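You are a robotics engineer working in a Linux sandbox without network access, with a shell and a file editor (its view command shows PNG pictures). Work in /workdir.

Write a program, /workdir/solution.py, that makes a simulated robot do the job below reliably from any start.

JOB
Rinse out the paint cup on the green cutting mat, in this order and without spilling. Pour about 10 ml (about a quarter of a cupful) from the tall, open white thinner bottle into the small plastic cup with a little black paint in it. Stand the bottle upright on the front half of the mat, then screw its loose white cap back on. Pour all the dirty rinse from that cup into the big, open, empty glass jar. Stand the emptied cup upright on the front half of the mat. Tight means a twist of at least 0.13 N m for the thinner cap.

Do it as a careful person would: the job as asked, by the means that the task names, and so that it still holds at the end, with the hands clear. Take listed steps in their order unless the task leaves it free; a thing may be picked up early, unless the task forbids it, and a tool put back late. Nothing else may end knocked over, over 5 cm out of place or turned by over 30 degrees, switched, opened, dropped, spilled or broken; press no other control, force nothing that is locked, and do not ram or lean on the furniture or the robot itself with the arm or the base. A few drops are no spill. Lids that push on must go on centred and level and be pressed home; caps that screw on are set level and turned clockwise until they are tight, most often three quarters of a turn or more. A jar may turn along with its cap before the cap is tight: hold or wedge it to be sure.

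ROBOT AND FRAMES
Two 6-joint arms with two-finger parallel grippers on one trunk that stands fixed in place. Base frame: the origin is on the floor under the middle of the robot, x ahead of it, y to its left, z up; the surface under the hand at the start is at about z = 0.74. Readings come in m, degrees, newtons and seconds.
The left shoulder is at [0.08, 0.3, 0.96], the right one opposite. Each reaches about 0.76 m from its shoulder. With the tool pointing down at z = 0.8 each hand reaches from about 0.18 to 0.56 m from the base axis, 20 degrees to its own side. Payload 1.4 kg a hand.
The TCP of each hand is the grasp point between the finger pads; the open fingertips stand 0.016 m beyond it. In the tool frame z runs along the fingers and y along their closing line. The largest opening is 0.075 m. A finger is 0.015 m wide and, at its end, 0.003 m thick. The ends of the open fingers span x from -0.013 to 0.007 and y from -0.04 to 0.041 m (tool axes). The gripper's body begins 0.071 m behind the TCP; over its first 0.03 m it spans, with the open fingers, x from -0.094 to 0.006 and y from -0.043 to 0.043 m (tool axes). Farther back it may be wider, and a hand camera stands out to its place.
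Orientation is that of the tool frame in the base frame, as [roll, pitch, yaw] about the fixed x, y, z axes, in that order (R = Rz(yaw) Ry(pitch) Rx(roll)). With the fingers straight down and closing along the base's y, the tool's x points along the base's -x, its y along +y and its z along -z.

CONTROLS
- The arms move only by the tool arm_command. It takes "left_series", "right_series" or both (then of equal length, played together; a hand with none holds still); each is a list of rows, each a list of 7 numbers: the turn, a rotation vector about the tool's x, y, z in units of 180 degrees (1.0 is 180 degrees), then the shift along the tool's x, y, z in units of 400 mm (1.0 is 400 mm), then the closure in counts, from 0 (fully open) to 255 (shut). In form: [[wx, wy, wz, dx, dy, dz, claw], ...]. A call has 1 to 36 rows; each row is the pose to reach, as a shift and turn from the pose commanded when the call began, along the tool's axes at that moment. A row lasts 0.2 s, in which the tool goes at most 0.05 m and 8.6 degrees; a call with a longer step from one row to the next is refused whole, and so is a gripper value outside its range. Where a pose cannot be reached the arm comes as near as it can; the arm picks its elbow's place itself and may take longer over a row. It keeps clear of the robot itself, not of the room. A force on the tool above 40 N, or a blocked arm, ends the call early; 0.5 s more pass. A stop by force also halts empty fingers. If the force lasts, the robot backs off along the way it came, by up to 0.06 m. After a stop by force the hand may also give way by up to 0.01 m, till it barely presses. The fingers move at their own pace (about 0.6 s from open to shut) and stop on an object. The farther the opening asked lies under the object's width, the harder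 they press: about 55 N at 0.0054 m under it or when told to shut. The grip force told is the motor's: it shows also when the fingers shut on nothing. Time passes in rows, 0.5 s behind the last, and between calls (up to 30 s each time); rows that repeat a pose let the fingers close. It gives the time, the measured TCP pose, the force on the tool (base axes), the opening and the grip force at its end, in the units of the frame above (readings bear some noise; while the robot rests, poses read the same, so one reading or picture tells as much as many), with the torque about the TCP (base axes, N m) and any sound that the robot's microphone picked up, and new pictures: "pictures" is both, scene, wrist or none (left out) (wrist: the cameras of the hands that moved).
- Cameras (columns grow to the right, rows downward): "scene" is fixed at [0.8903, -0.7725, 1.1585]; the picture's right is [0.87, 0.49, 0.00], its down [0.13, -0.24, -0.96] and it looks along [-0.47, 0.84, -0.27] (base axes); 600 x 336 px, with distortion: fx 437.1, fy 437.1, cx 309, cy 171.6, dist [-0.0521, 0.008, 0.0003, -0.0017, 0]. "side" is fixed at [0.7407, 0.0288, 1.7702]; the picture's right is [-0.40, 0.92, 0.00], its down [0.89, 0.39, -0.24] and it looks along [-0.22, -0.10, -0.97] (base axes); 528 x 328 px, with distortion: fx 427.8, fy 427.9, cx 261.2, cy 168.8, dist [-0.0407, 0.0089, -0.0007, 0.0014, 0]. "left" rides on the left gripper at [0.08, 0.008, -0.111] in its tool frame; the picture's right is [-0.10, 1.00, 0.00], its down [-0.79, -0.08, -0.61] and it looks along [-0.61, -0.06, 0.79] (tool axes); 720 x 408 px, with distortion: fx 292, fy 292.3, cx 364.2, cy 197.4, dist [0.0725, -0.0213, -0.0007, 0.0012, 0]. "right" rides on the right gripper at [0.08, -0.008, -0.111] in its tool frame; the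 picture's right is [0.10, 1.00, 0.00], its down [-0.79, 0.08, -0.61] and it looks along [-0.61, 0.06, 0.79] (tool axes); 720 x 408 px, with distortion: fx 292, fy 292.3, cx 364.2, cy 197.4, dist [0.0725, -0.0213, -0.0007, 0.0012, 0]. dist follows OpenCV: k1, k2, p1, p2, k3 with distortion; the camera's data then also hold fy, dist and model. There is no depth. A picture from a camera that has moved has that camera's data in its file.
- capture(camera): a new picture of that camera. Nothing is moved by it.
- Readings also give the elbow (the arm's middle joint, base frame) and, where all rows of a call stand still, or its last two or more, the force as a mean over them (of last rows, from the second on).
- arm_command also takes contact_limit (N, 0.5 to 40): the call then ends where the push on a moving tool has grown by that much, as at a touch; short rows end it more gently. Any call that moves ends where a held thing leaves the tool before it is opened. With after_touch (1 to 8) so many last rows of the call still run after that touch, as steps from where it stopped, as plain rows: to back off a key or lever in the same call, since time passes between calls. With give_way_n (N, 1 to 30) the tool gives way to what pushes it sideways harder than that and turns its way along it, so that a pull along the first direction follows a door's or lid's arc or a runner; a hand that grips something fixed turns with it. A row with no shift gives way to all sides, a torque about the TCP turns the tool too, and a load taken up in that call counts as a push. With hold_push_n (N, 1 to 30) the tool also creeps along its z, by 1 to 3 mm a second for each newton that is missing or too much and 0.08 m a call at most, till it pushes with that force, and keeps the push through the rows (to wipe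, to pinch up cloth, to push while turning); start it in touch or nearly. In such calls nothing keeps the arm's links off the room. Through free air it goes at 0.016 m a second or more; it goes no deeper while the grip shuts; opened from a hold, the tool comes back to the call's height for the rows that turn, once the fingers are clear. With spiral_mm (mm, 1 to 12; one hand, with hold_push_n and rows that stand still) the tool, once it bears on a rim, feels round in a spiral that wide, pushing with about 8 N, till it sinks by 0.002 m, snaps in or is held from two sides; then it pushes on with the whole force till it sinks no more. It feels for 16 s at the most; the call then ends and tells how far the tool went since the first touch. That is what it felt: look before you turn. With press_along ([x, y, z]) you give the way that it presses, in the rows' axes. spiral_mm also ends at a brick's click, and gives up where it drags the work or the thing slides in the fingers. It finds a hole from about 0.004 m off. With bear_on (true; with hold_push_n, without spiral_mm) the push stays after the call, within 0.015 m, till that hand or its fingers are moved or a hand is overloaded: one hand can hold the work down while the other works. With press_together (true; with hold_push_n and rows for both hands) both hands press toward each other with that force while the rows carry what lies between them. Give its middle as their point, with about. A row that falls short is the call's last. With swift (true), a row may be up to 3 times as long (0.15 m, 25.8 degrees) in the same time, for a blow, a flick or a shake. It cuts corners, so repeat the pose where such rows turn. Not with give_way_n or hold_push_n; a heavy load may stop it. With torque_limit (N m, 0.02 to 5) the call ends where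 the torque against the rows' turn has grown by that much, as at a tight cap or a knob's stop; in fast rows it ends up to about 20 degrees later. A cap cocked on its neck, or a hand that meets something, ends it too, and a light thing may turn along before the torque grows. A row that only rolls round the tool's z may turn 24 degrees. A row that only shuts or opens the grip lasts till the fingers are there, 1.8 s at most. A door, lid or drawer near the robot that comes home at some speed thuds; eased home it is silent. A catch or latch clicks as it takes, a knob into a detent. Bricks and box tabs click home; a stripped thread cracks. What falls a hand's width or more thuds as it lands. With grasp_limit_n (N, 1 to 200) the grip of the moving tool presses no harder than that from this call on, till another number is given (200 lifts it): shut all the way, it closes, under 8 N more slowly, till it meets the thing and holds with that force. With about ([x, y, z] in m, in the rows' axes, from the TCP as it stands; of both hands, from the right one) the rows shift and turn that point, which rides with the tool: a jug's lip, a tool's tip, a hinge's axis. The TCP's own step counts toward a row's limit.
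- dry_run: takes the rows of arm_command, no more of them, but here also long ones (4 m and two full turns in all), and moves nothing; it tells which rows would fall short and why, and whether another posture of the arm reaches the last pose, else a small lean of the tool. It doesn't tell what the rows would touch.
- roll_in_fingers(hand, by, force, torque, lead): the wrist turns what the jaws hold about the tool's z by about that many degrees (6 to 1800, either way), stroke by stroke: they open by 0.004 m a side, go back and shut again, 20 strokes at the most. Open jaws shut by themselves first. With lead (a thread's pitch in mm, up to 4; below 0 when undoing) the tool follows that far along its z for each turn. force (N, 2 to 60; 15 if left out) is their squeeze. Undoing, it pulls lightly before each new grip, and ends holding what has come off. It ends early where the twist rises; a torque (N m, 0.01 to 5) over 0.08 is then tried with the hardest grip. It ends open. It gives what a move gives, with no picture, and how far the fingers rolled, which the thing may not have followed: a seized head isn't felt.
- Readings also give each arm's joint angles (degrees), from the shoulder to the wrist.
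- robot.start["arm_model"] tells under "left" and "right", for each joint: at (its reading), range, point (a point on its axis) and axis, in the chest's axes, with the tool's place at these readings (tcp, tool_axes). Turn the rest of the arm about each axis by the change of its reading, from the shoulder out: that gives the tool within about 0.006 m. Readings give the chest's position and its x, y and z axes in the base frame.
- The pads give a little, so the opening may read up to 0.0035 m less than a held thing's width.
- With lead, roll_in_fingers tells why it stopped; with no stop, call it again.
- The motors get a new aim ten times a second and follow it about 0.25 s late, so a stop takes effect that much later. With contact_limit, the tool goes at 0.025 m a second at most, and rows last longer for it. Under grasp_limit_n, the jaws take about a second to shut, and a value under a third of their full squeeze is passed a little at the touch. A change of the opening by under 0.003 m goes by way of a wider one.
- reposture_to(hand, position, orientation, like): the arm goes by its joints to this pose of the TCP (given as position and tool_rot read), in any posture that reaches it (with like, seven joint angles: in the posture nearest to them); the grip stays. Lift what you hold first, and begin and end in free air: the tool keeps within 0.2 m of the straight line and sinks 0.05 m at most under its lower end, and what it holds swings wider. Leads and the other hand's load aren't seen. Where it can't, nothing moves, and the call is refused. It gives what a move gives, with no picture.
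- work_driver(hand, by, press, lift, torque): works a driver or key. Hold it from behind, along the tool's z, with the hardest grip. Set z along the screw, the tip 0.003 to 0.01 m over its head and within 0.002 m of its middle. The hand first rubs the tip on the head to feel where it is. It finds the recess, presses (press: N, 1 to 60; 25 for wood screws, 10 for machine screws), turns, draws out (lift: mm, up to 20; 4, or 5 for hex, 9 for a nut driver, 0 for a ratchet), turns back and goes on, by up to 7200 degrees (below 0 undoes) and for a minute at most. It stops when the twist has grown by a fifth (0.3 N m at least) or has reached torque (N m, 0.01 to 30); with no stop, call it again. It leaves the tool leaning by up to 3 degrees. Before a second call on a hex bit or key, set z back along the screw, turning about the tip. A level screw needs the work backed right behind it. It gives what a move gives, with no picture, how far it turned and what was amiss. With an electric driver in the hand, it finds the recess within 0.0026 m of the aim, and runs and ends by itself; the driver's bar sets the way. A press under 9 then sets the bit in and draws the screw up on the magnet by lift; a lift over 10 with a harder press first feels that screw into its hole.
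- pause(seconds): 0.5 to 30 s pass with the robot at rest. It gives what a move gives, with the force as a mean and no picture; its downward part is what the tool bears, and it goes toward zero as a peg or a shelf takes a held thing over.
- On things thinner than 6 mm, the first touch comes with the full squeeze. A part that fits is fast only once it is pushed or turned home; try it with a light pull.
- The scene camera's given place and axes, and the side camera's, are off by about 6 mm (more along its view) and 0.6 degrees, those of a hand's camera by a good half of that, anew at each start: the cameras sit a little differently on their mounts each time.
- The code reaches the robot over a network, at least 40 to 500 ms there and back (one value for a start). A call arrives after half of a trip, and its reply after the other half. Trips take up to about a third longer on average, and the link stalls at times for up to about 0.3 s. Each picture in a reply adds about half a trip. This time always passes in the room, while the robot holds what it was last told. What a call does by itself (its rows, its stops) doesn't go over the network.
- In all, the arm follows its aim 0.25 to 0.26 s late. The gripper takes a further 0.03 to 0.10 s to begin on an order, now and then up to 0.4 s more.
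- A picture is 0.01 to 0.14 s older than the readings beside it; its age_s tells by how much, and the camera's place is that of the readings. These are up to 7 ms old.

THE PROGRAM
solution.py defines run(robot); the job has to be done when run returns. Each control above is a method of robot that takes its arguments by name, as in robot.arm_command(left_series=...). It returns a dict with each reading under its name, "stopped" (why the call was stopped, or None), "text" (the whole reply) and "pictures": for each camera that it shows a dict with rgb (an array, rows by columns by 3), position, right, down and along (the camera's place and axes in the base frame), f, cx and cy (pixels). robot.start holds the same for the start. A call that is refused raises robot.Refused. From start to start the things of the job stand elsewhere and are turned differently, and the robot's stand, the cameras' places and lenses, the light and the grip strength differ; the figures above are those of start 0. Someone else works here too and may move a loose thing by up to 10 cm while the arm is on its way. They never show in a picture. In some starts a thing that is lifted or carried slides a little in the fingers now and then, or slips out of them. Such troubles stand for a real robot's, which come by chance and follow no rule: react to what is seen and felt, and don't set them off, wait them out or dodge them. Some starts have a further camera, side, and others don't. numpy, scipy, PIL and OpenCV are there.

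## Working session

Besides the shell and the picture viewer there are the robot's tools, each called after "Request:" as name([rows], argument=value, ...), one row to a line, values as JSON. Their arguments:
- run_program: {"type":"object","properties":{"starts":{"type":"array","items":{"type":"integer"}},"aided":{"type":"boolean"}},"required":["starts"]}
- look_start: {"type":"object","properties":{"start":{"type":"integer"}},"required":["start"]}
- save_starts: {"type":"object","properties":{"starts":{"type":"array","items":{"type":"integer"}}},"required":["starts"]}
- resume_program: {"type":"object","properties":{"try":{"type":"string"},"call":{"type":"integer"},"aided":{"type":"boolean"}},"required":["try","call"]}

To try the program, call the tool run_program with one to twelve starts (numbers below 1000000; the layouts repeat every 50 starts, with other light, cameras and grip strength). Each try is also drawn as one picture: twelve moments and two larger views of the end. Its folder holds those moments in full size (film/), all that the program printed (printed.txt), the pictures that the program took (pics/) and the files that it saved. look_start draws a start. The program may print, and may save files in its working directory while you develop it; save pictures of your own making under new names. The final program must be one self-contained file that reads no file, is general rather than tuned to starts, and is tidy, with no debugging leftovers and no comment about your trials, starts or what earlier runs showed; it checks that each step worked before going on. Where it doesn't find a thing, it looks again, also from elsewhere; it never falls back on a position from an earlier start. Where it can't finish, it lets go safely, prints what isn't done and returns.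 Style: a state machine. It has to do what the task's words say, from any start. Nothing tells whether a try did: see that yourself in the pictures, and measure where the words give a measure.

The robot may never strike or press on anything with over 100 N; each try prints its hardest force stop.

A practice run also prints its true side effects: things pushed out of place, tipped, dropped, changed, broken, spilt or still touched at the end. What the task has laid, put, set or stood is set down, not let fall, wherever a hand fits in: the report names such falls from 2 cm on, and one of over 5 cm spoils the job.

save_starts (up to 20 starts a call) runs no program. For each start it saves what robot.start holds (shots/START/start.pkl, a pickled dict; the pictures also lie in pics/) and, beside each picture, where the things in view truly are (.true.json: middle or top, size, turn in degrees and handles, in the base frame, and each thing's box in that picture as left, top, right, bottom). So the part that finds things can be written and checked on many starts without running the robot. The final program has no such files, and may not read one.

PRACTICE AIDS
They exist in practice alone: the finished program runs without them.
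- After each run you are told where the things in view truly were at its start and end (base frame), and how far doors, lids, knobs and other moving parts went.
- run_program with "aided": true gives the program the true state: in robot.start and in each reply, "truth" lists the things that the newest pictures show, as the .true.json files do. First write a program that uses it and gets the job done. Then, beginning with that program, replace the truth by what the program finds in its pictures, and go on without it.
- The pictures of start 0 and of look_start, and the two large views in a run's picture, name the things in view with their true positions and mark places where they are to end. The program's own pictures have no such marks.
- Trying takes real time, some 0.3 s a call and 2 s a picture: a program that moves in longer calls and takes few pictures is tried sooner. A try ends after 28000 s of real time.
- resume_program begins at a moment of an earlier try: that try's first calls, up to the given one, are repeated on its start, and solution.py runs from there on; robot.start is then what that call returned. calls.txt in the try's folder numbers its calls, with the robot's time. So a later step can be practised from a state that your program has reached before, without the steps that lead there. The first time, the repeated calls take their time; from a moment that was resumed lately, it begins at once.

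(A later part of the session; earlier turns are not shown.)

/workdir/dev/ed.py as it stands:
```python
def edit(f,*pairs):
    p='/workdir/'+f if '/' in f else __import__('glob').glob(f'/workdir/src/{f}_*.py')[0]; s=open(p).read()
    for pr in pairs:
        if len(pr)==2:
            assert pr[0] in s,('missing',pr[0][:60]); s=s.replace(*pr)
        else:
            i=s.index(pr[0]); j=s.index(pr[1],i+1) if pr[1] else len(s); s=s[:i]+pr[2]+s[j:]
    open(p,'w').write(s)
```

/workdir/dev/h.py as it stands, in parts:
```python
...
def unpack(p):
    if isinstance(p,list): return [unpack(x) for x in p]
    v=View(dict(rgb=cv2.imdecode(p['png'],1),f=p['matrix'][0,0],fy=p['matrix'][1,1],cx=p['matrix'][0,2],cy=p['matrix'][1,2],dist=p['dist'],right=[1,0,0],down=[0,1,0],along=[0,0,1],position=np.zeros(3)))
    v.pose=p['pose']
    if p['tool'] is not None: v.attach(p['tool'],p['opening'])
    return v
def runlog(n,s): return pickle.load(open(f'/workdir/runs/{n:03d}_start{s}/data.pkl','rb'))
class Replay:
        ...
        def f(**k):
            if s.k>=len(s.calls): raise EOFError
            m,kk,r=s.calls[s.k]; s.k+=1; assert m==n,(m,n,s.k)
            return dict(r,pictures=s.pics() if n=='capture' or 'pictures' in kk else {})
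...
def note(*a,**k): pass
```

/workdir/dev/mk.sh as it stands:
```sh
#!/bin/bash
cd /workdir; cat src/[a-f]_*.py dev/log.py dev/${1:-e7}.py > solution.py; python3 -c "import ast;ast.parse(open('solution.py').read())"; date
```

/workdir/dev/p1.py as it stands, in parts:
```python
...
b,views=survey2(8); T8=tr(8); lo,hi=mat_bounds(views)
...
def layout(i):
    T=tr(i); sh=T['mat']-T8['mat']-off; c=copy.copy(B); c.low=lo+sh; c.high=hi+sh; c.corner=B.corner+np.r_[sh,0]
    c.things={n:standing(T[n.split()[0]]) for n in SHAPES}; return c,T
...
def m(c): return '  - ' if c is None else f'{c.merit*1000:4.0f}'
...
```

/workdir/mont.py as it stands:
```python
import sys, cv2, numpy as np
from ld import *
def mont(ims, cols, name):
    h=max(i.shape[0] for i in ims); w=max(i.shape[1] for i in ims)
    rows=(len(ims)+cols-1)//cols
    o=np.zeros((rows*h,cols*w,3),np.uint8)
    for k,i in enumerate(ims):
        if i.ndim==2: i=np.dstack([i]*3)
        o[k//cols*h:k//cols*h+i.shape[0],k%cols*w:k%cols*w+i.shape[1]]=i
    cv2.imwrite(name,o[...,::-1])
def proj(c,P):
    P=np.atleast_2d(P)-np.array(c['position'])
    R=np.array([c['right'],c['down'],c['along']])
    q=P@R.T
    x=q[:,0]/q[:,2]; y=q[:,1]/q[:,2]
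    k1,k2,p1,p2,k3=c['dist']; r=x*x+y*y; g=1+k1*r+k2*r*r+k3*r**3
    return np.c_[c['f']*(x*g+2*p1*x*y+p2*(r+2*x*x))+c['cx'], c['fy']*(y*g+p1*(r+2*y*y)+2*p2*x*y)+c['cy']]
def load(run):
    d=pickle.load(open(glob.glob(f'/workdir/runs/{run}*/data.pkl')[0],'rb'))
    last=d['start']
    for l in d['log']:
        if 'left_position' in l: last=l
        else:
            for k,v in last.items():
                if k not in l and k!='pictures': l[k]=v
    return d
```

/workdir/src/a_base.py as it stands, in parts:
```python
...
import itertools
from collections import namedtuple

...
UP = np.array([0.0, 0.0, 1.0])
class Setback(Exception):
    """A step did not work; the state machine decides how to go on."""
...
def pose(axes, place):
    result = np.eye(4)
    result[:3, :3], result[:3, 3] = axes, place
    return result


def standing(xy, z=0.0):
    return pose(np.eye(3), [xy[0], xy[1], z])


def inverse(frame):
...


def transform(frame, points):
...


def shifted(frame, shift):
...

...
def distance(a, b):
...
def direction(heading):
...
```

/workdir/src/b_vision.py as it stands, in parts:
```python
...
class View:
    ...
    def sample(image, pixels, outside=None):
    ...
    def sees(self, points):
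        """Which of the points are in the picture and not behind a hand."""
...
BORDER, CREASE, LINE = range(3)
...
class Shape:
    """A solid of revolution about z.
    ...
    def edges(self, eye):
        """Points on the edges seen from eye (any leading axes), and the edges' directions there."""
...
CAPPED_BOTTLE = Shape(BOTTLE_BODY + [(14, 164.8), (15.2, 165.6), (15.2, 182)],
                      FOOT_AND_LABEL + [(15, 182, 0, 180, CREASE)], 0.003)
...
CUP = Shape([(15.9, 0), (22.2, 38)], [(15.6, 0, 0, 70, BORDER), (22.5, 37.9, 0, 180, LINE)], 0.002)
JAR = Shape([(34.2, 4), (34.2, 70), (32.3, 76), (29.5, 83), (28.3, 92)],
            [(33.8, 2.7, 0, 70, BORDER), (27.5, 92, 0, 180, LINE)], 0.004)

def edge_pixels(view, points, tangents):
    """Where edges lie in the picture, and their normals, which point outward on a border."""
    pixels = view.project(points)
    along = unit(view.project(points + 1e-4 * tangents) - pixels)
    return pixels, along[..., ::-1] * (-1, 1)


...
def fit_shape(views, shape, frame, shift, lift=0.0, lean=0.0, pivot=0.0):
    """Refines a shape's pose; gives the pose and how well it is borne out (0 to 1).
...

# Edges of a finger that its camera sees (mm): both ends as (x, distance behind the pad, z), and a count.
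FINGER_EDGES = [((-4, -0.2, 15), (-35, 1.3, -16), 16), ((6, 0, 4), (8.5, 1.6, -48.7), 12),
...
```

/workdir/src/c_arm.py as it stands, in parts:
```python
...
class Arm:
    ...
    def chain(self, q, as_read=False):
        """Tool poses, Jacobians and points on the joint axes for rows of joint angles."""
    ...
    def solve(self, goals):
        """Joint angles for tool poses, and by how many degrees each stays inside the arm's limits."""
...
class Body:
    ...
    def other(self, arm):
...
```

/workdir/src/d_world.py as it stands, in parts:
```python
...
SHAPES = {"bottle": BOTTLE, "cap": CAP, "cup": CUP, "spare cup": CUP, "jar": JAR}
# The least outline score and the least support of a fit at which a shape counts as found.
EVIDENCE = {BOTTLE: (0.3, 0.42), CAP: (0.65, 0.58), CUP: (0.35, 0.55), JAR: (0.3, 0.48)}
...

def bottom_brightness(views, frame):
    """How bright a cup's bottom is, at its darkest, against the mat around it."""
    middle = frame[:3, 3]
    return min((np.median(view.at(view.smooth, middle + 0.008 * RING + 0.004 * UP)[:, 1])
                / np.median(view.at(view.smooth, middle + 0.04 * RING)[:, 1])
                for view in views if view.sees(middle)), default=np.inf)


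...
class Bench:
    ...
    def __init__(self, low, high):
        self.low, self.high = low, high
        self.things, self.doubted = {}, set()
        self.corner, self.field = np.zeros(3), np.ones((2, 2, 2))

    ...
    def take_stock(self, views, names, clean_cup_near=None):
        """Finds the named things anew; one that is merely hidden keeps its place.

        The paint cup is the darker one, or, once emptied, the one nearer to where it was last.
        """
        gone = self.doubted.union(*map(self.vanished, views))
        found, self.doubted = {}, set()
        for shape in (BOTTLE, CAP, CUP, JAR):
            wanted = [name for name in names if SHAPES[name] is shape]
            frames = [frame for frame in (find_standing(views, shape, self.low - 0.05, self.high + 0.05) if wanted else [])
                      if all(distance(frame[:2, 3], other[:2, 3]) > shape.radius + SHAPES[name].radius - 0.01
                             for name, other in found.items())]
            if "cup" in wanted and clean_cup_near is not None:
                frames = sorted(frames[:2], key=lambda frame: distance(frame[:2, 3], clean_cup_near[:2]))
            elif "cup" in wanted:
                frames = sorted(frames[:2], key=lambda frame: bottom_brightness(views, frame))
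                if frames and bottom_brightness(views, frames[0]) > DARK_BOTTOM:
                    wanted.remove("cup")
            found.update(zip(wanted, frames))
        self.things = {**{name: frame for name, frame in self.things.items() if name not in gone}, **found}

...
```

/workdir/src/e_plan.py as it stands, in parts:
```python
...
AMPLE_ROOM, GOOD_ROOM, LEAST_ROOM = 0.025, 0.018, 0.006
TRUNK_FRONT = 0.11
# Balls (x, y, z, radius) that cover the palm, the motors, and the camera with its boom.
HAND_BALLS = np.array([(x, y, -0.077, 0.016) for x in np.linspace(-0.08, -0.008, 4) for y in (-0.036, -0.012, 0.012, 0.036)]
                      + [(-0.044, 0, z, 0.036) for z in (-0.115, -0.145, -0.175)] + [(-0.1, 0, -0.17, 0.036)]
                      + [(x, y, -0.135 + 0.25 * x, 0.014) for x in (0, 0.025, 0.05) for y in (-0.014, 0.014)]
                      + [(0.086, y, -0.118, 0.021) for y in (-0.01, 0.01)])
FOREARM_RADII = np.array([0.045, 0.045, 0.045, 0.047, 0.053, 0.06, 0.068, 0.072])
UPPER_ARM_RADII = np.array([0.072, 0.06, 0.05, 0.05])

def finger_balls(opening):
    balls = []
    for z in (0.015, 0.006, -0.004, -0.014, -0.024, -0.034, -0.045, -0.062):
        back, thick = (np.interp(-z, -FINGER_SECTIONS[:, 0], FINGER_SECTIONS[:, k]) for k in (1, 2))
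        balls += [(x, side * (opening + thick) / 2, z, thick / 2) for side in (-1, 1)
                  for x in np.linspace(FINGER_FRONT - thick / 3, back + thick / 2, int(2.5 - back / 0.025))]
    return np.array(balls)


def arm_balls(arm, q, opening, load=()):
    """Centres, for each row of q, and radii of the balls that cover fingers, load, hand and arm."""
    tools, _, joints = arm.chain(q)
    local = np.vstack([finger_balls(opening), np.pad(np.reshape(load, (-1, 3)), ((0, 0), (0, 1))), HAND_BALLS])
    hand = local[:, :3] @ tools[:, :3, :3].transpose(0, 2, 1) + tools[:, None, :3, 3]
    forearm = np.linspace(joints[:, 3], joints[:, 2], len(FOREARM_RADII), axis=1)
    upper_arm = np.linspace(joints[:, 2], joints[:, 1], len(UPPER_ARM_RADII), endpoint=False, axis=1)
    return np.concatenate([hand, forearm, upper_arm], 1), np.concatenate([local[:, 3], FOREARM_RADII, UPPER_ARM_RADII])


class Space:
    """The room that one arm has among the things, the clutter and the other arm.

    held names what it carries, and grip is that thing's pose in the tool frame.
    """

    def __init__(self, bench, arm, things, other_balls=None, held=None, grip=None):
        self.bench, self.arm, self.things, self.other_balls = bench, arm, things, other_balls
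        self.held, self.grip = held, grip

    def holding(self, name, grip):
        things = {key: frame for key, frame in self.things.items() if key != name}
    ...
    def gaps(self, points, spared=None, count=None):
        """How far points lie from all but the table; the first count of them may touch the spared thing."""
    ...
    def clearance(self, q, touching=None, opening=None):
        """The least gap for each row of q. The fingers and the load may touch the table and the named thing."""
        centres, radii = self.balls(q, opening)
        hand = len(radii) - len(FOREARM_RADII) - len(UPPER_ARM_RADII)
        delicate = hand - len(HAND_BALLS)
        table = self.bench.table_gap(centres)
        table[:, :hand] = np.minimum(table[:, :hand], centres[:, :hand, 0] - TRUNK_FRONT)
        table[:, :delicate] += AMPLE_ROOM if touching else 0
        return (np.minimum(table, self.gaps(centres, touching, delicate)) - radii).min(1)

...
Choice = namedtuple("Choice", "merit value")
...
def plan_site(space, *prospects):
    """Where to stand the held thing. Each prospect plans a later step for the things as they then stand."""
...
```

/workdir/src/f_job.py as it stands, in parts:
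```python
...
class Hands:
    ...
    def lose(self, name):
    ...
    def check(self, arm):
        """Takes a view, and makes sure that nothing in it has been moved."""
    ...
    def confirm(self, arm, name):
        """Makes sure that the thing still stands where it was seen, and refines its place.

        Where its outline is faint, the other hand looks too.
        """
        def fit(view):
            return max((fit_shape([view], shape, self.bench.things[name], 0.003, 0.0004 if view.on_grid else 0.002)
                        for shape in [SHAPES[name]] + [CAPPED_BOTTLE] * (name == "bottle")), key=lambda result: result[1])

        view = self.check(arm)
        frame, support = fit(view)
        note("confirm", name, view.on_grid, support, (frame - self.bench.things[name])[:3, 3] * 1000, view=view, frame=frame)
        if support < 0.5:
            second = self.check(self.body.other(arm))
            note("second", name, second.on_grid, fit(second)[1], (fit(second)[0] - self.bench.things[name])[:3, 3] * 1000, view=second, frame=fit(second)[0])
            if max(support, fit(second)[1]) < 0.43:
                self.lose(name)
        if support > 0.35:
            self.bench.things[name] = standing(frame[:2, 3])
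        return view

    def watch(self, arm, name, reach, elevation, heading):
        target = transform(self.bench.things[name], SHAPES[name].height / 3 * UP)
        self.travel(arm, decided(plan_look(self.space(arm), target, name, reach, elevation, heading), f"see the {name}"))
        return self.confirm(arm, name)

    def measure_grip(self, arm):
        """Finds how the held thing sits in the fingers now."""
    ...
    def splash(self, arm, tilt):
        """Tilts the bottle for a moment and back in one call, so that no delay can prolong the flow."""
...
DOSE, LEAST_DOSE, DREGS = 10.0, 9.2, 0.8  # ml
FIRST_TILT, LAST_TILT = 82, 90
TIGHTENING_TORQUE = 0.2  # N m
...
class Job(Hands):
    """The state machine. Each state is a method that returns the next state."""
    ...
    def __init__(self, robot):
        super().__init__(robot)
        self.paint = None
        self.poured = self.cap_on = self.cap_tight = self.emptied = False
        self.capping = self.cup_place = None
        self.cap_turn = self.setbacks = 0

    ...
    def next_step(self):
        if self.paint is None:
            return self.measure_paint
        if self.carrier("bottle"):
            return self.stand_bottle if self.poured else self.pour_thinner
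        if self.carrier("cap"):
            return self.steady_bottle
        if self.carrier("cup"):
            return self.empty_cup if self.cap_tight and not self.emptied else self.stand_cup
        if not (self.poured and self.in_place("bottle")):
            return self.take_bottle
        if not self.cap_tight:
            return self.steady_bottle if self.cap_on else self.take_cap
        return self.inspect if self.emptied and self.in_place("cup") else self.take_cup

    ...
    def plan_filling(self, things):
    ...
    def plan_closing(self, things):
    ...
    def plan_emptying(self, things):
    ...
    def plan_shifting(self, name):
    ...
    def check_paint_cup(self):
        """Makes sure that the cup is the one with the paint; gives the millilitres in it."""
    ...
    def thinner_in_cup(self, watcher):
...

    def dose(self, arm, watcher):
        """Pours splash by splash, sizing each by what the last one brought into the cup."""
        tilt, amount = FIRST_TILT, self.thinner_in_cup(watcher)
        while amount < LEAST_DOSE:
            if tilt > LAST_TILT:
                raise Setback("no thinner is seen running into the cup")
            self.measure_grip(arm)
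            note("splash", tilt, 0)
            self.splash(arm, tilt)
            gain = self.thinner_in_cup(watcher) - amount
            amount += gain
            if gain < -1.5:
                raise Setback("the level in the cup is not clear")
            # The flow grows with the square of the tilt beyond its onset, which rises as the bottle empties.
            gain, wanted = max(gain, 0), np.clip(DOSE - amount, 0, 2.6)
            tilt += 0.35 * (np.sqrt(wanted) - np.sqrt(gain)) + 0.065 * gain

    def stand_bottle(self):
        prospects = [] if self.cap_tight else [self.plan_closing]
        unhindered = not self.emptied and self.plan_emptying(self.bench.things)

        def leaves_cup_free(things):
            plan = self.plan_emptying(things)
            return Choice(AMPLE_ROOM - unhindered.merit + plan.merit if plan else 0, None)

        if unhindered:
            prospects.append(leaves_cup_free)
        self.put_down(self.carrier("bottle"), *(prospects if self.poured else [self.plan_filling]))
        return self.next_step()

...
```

View /workdir/v/a.png

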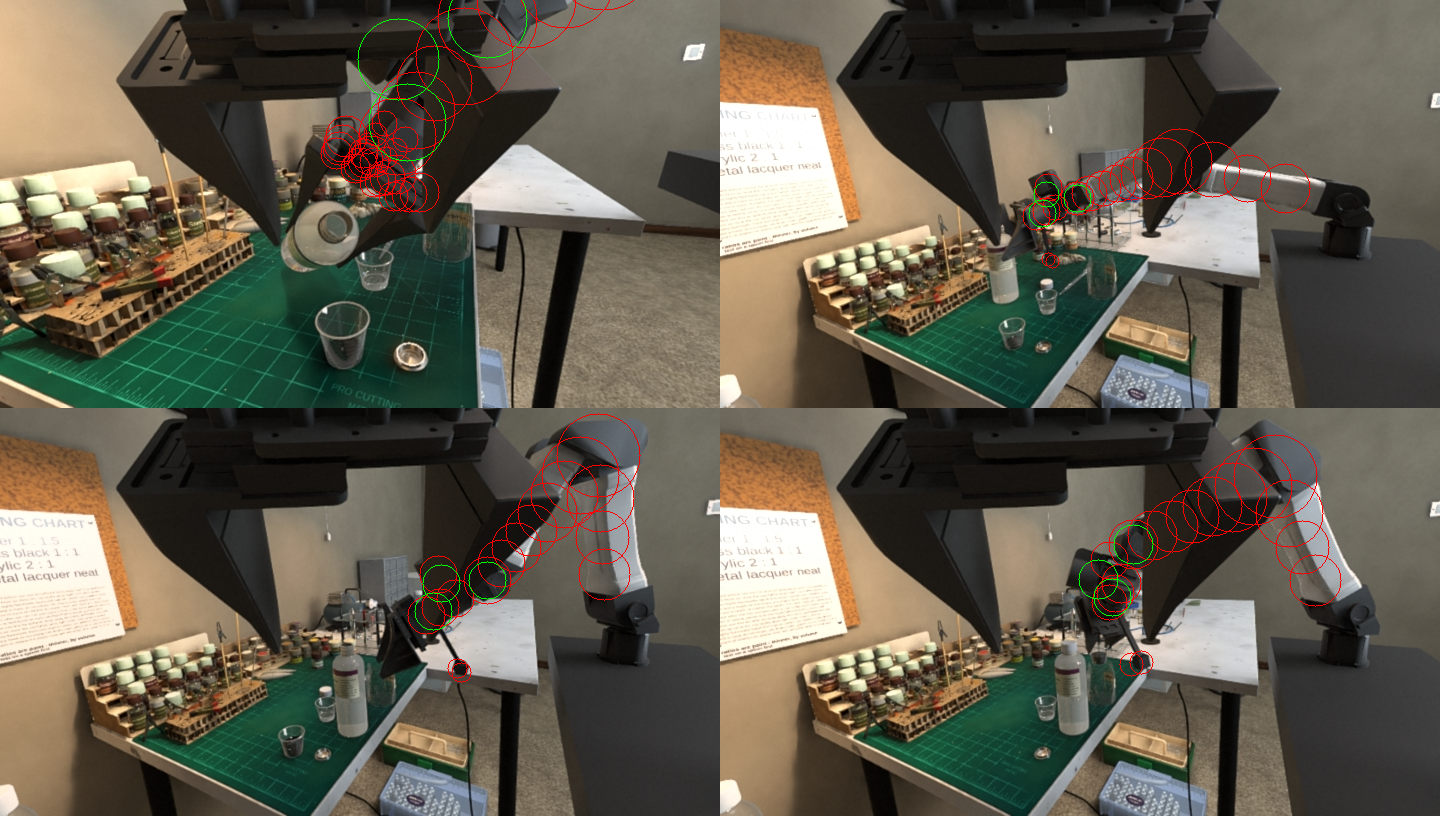

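```bash
cd /workdir/dev && cat > x.py <<'E'
from ed import *
edit('e',
(" for z in (-0.115, -0.145, -0.175)] + [(-0.1, 0, -0.17, 0.036)]"," for z in (-0.115, -0.145, -0.175)]"),
("FOREARM_RADII = np","\n\n\ndef finger_balls",'''# Radii of the balls that cover the wrist's motor, the forearm and the upper arm.
ARM_RADII = np.array([0.043, 0.036] + [0.045, 0.045, 0.045, 0.047, 0.053, 0.06, 0.068, 0.072] + [0.06, 0.05, 0.05])'''),
("    tools, _, joints = arm.chain(q)\n","    tools, slopes, joints = arm.chain(q)\n"),
("    forearm = np.linspace(","\n\n\nclass Space",'''    corners = joints[:, 4] - 0.025 * slopes[:, 3:, 4], joints[:, 3], joints[:, 2], joints[:, 1]
    links = [np.linspace(a, b, count, endpoint=False, axis=1) for a, b, count in zip(corners, corners[1:], (2, 7, 4))]
    return np.concatenate([hand, *links], 1), np.concatenate([local[:, 3], ARM_RADII])'''),
("len(radii) - len(FOREARM_RADII) - len(UPPER_ARM_RADII)","len(radii) - len(ARM_RADII)"),
("# Balls (x, y, z, radius) that cover the palm, the motors,","# Balls (x, y, z, radius) that cover the palm, its motors,"))
edit('b',
("JAR = Shape(","\n\n\ndef edge_pixels",'''JAR_PROFILE, JAR_FOOT = [(34.2, 4), (34.2, 70), (32.3, 76), (29.5, 83), (28.3, 92)], (33.8, 2.7, 0, 70, BORDER)
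JAR = Shape(JAR_PROFILE, [JAR_FOOT, (27.5, 92, 0, 180, LINE)], 0.004)
JAR_FROM_THE_SIDE = Shape(JAR_PROFILE, [JAR_FOOT], 0.004)'''),
("# Edges of a finger that",'''def agreement(view, shape, frame):
    """How well the picture's edges, however faint, run along those of the shape (up to 1)."""
    points, tangents = shape.edges(transform(inverse(frame), view.pose[:3, 3]))
    points, tangents = transform(frame, points), tangents @ frame[:3, :3].T
    pixels, normals = edge_pixels(view, points, tangents)
    near = pixels + np.arange(-1, 2)[:, None, None] * normals
    across, along = (((view.sample(view.smooth, near + step) - view.sample(view.smooth, near - step)) ** 2).sum((0, 2))
                     for step in (normals, normals[:, ::-1] * (1, -1)))
    seen = view.sees(points)
    return float(((across - along) / (across + along + 36))[seen].sum() / max(seen.sum(), 30))


# Edges of a finger that'''))
edit('d',
("# The least outline score",'''OTHER_LOOKS = {"bottle": [CAPPED_BOTTLE], "jar": [JAR_FROM_THE_SIDE]}
# The least outline score'''),
("def bottom_brightness",'''def recognise(view, name, frame):
    """Refines the pose of a standing thing; gives it and how sure it is that the thing is there (up to 1)."""
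    results = []
    for shape in [SHAPES[name], *OTHER_LOOKS.get(name, ())]:
        found, support = fit_shape([view], shape, frame, 0.003, 0.0004 if view.on_grid else 0.002)
        results.append((found, (support + agreement(view, shape, found)) / 2))
    return max(results, key=lambda result: result[1])


def bottom_brightness'''),
("        self.things, self.doubted = {}, set()\n","        self.things, self.doubted, self.false_alarms = {}, set(), Counter()\n"),
("        self.things = {**{name: frame for",'''        self.false_alarms.update(name for name in gone & set(found) & set(self.things)
                                 if distance(found[name][:3, 3], self.things[name][:3, 3]) < 0.006)
        self.things = {**{name: frame for'''))
edit('a',("import namedtuple","import Counter, namedtuple"))
edit('f',
("        def fit(view):\n","    def watch(",'''        view = self.check(arm)
        frame, sureness = recognise(view, name, self.bench.things[name])
        note("confirm", name, view.on_grid, sureness, (frame - self.bench.things[name])[:3, 3] * 1000, view=view, frame=frame)
        needed = 0.46 * 0.85 ** self.bench.false_alarms[name]
        if sureness < needed:
            second = self.check(self.body.other(arm))
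            note("second", name, second.on_grid, recognise(second, name, self.bench.things[name])[1], view=second, frame=self.bench.things[name])
            if sureness + recognise(second, name, self.bench.things[name])[1] < 1.65 * needed:
                self.lose(name)
        if sureness > 0.38:
            self.bench.things[name] = standing(frame[:2, 3])
        return view

'''),
("FIRST_TILT, LAST_TILT = 82, 90","FIRST_TILT, LAST_TILT = 83.5, 90"),
("    def dose(self","    def stand_bottle",'''    def dose(self, arm, watcher):
        """Pours splash by splash, sizing each by what the last one brought into the cup."""
        self.dosing_tilt = max(FIRST_TILT, self.dosing_tilt - 1)
        amount = max(0, self.thinner_in_cup(watcher))
        while amount < LEAST_DOSE:
            if self.dosing_tilt > LAST_TILT:
                raise Setback("no thinner is seen running into the cup")
            self.measure_grip(arm)
            note("splash", self.dosing_tilt, 0)
            self.splash(arm, self.dosing_tilt)
            gain = self.thinner_in_cup(watcher) - amount
            if gain < -2.5:
                raise Setback("the level in the cup is not clear")
            amount = max(0, amount + gain)
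            # The flow grows with the square of the tilt beyond its onset, which rises as the bottle empties.
            gain, wanted = max(gain, 0), np.clip(DOSE - amount, 0, 2.6)
            self.dosing_tilt += 0.35 * (np.sqrt(wanted) - np.sqrt(gain)) + 0.065 * gain

    def check_dose(self):
        self.poured = self.dose_checked = self.check_paint_cup() - self.paint > LEAST_DOSE - 1
        return self.next_step()

'''),
("        self.paint = None\n        self.poured = ","        self.paint, self.dosing_tilt = None, FIRST_TILT\n        self.poured = self.dose_checked = "),
("        if not self.cap_tight:\n            return self.steady","        if not self.dose_checked:\n            return self.check_dose\n        if not self.cap_tight:\n            return self.steady"))
E
python3 x.py; cat > n3.py <<'E'
from h import *
from multiprocessing import Pool
def work(a):
    n,s=a; out=[]; rng=np.random.default_rng(n*100+s); cnt={}
    for i,l in enumerate(runlog(n,s)['log']):
        if l['label'] in('confirm','second') and 'view' in l:
            nm=l['args'][0]; key=(nm,l['label'],bool(l['args'][1])); cnt[key]=cnt.get(key,0)+1
            if cnt[key]>6: continue
            v=unpack(l['view']); v.on_grid=l['args'][1]
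            f0=standing(l['frame'][:2,3])
            for k in range(7):
                d=0 if k==0 else rng.uniform(0.02,0.08); h=rng.uniform(0,360)
                g=shifted(f0,d*direction(h)); f,sup=recognise(v,nm,g)
                out.append((key,n,s,i,d,sup,distance(f[:2,3],f0[:2,3])))
    return out
if __name__=='__main__':
    R=sum(Pool(2).map(work,[(14,1),(14,2),(14,8),(15,1),(15,7),(15,10),(15,29),(17,1),(17,7)]),[])
    for key in sorted({r[0] for r in R}):
        T=np.array([r[5] for r in R if r[0]==key and r[4]==0]); F=np.array([r[5] for r in R if r[0]==key and r[4]>0 and r[6]>0.008])
        print(key,len(T),'true',np.percentile(T,[0,10,50]).round(2),'| false',np.percentile(F,[50,90,97,100]).round(2))
E
python3 n3.py; cat p1.py
```

```text
('bottle', 'confirm', False) 44 true [0.43 0.51 0.58] | false [0.19 0.35 0.44 0.62]
('bottle', 'confirm', True) 26 true [0.63 0.63 0.67] | false [0.17 0.32 0.37 0.42]
('bottle', 'second', True) 26 true [0.33 0.42 0.59] | false [0.18 0.29 0.36 0.46]
('cap', 'confirm', True) 25 true [0.72 0.79 0.85] | false [0.17 0.27 0.33 0.44]
('cup', 'confirm', True) 45 true [0.72 0.87 0.92] | false [0.16 0.25 0.34 0.92]
('jar', 'confirm', True) 9 true [0.63 0.64 0.67] | false [0.21 0.41 0.45 0.47]
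('jar', 'second', True) 3 true [0.69 0.7  0.71] | false [0.2  0.37 0.39 0.41]
from h import *
import copy
def survey2(i):
    d=pickle.load(open(f'/workdir/runs/007_start{i}/data.pkl','rb')); b=Body(Fake(d['start'])); views=[]
    for arm in b.arms:
        arm.mount=fit_mount([r['pictures'][arm.side] for r in d['replies']],inverse(arm.chain(arm.reading[None],True)[0][0])@View(d['start']['pictures'][arm.side]).pose)
        for r in d['replies']: arm.read(r); views.append(b.look(arm,r['pictures'][arm.side]))
    return b,views
b,views=survey2(8); T8=tr(8); lo,hi=mat_bounds(views)
B=Bench(lo,hi); B.take_stock(views,list(SHAPES)); B.map_clutter(views); off=B.things['cup'][:2,3]-T8['cup']
def layout(i):
    T=tr(i); sh=T['mat']-T8['mat']-off; c=copy.copy(B); c.low=lo+sh; c.high=hi+sh; c.corner=B.corner+np.r_[sh,0]
    c.things={n:standing(T[n.split()[0]]) for n in SHAPES}; return c,T
for a in b.arms: a.terms[:]=0; a.reading=a.home
def m(c): return '  - ' if c is None else f'{c.merit*1000:4.0f}'
if __name__=='__main__':
  for i in range(0,50,2):
    c,T=layout(i); t=time.time(); L,R=(Space(c,a,c.things) for a in b.arms)
    if i<3:
        for a in b.arms: p=rest_pose(a,np.r_[T['mat'],0]); q,mg=a.solve(p); print(p[:3,3].round(2),np.degrees(q).round(),mg)
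    g=plan_take_and_pour(L,'bottle','cup',b.right); H=L.holding('bottle',inverse(g.value.tool)@c.things['bottle'])
    p=plan_pour(H,'cup',b.right).value; w=plan_watch(Space(c,b.right,H.things),H,p)
    if w: ray=c.things['cup'][:3,3]+0.012*UP-(w.value@b.right.mount)[:3,3]
    print(i,T['mat'],'bottle',m(g),round(tilt_of(g.value.tool)-90),round(g.value.tool[2,3],3),p.heading,round(p.spin+heading_of(g.value.tool[:3,2])),'watch',m(w),w and (round(float(np.linalg.norm(ray)),2),round(np.degrees(np.arcsin(-unit(ray)[2]))),round(heading_of(ray))),round(time.time()-t,1))
```

```bash
cd /workdir/dev && ./mk.sh && cat > p2.py <<'E'
from p1 import *
import sys
def chain(i,move=None):
    c,T=layout(i); j=Job.__new__(Job); j.body=b; j.bench=c; out=[]; t=time.time()
    if move:
        rng=np.random.default_rng(i*7+len(move))
        for _ in range(200):
            p=c.things[move][:3,3]+rng.uniform(0.04,0.1)*direction(rng.uniform(0,360))
            sp=Space(c,b.left,{k:v for k,v in c.things.items() if k!=move})
            if min(sp.gaps(np.array([p,p+0.03*UP])))>SHAPES[move].radius+0.015 and np.all(p[:2]>c.low+SHAPES[move].radius) and np.all(p[:2]<c.high-SHAPES[move].radius): break
        out.append(f'{move} {((p-c.things[move][:3,3])[:2]*1000).round()}'); c.things[move]=standing(p)
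    def site(plan,name,*pros):
        a=plan.value.arm; H=Space(c,a,c.things).holding(name,inverse(plan.value.tool)@c.things[name]); c.things=H.things
        a.reading=a.solve(plan.value.tool)[0][0]
        s=plan_site(H,*pros); ok=bool(s); s=s or plan_site(H); c.things[name]=standing(s.value[:3,3]) if s else None
        out.append(f'site{"" if ok else "!"} {m(s)}'); return s
    def show(n,p): out.append(f'{n} {p.value.arm.side[0] if p else ""}{m(p)}'); return p
    def rest():
        f=show('fill',j.plan_filling(c.things))
        if not f:
            s=show('shiftcup',j.plan_shifting('cup'))
            if not s or not site(s,'cup',j.plan_filling): return
            f=show('fill',j.plan_filling(c.things))
            if not f: return
        un=j.plan_emptying({k:v for k,v in c.things.items() if k!='bottle'})
        def free(th): p=j.plan_emptying(th); return Choice(AMPLE_ROOM-un.merit+p.merit if p else 0,None)
        if not site(f,'bottle',j.plan_closing,*([free] if un else [])): return
        if not show('close',j.plan_closing(c.things)): return
        c.things.pop('cap'); e=show('empty',j.plan_emptying(c.things))
        if not e:
            s=show('shiftcup',j.plan_shifting('cup'))
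            if not s or not site(s,'cup',j.plan_emptying): return
            e=show('empty',j.plan_emptying(c.things))
        return e and site(e,'cup')
    ok=rest()
    print(i,'ok  ' if ok else 'FAIL',' | '.join(out),round(time.time()-t),flush=True)
if __name__=='__main__':
    for mv in sys.argv[1].split(','):
        for i in eval(sys.argv[2]): chain(i,None if mv=='none' else mv)
E
(nohup sh -c 'python3 p2.py none "range(50)"; python3 p2.py bottle,cup,jar,cap "range(0,50,3)"' > /tmp/p2.txt 2>&1 &); sleep 45; cat /tmp/p2.txt
```

```text
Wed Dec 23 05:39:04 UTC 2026
0 ok   fill r  18 | site   14 | close r  14 | empty r  14 | site   18 25
```

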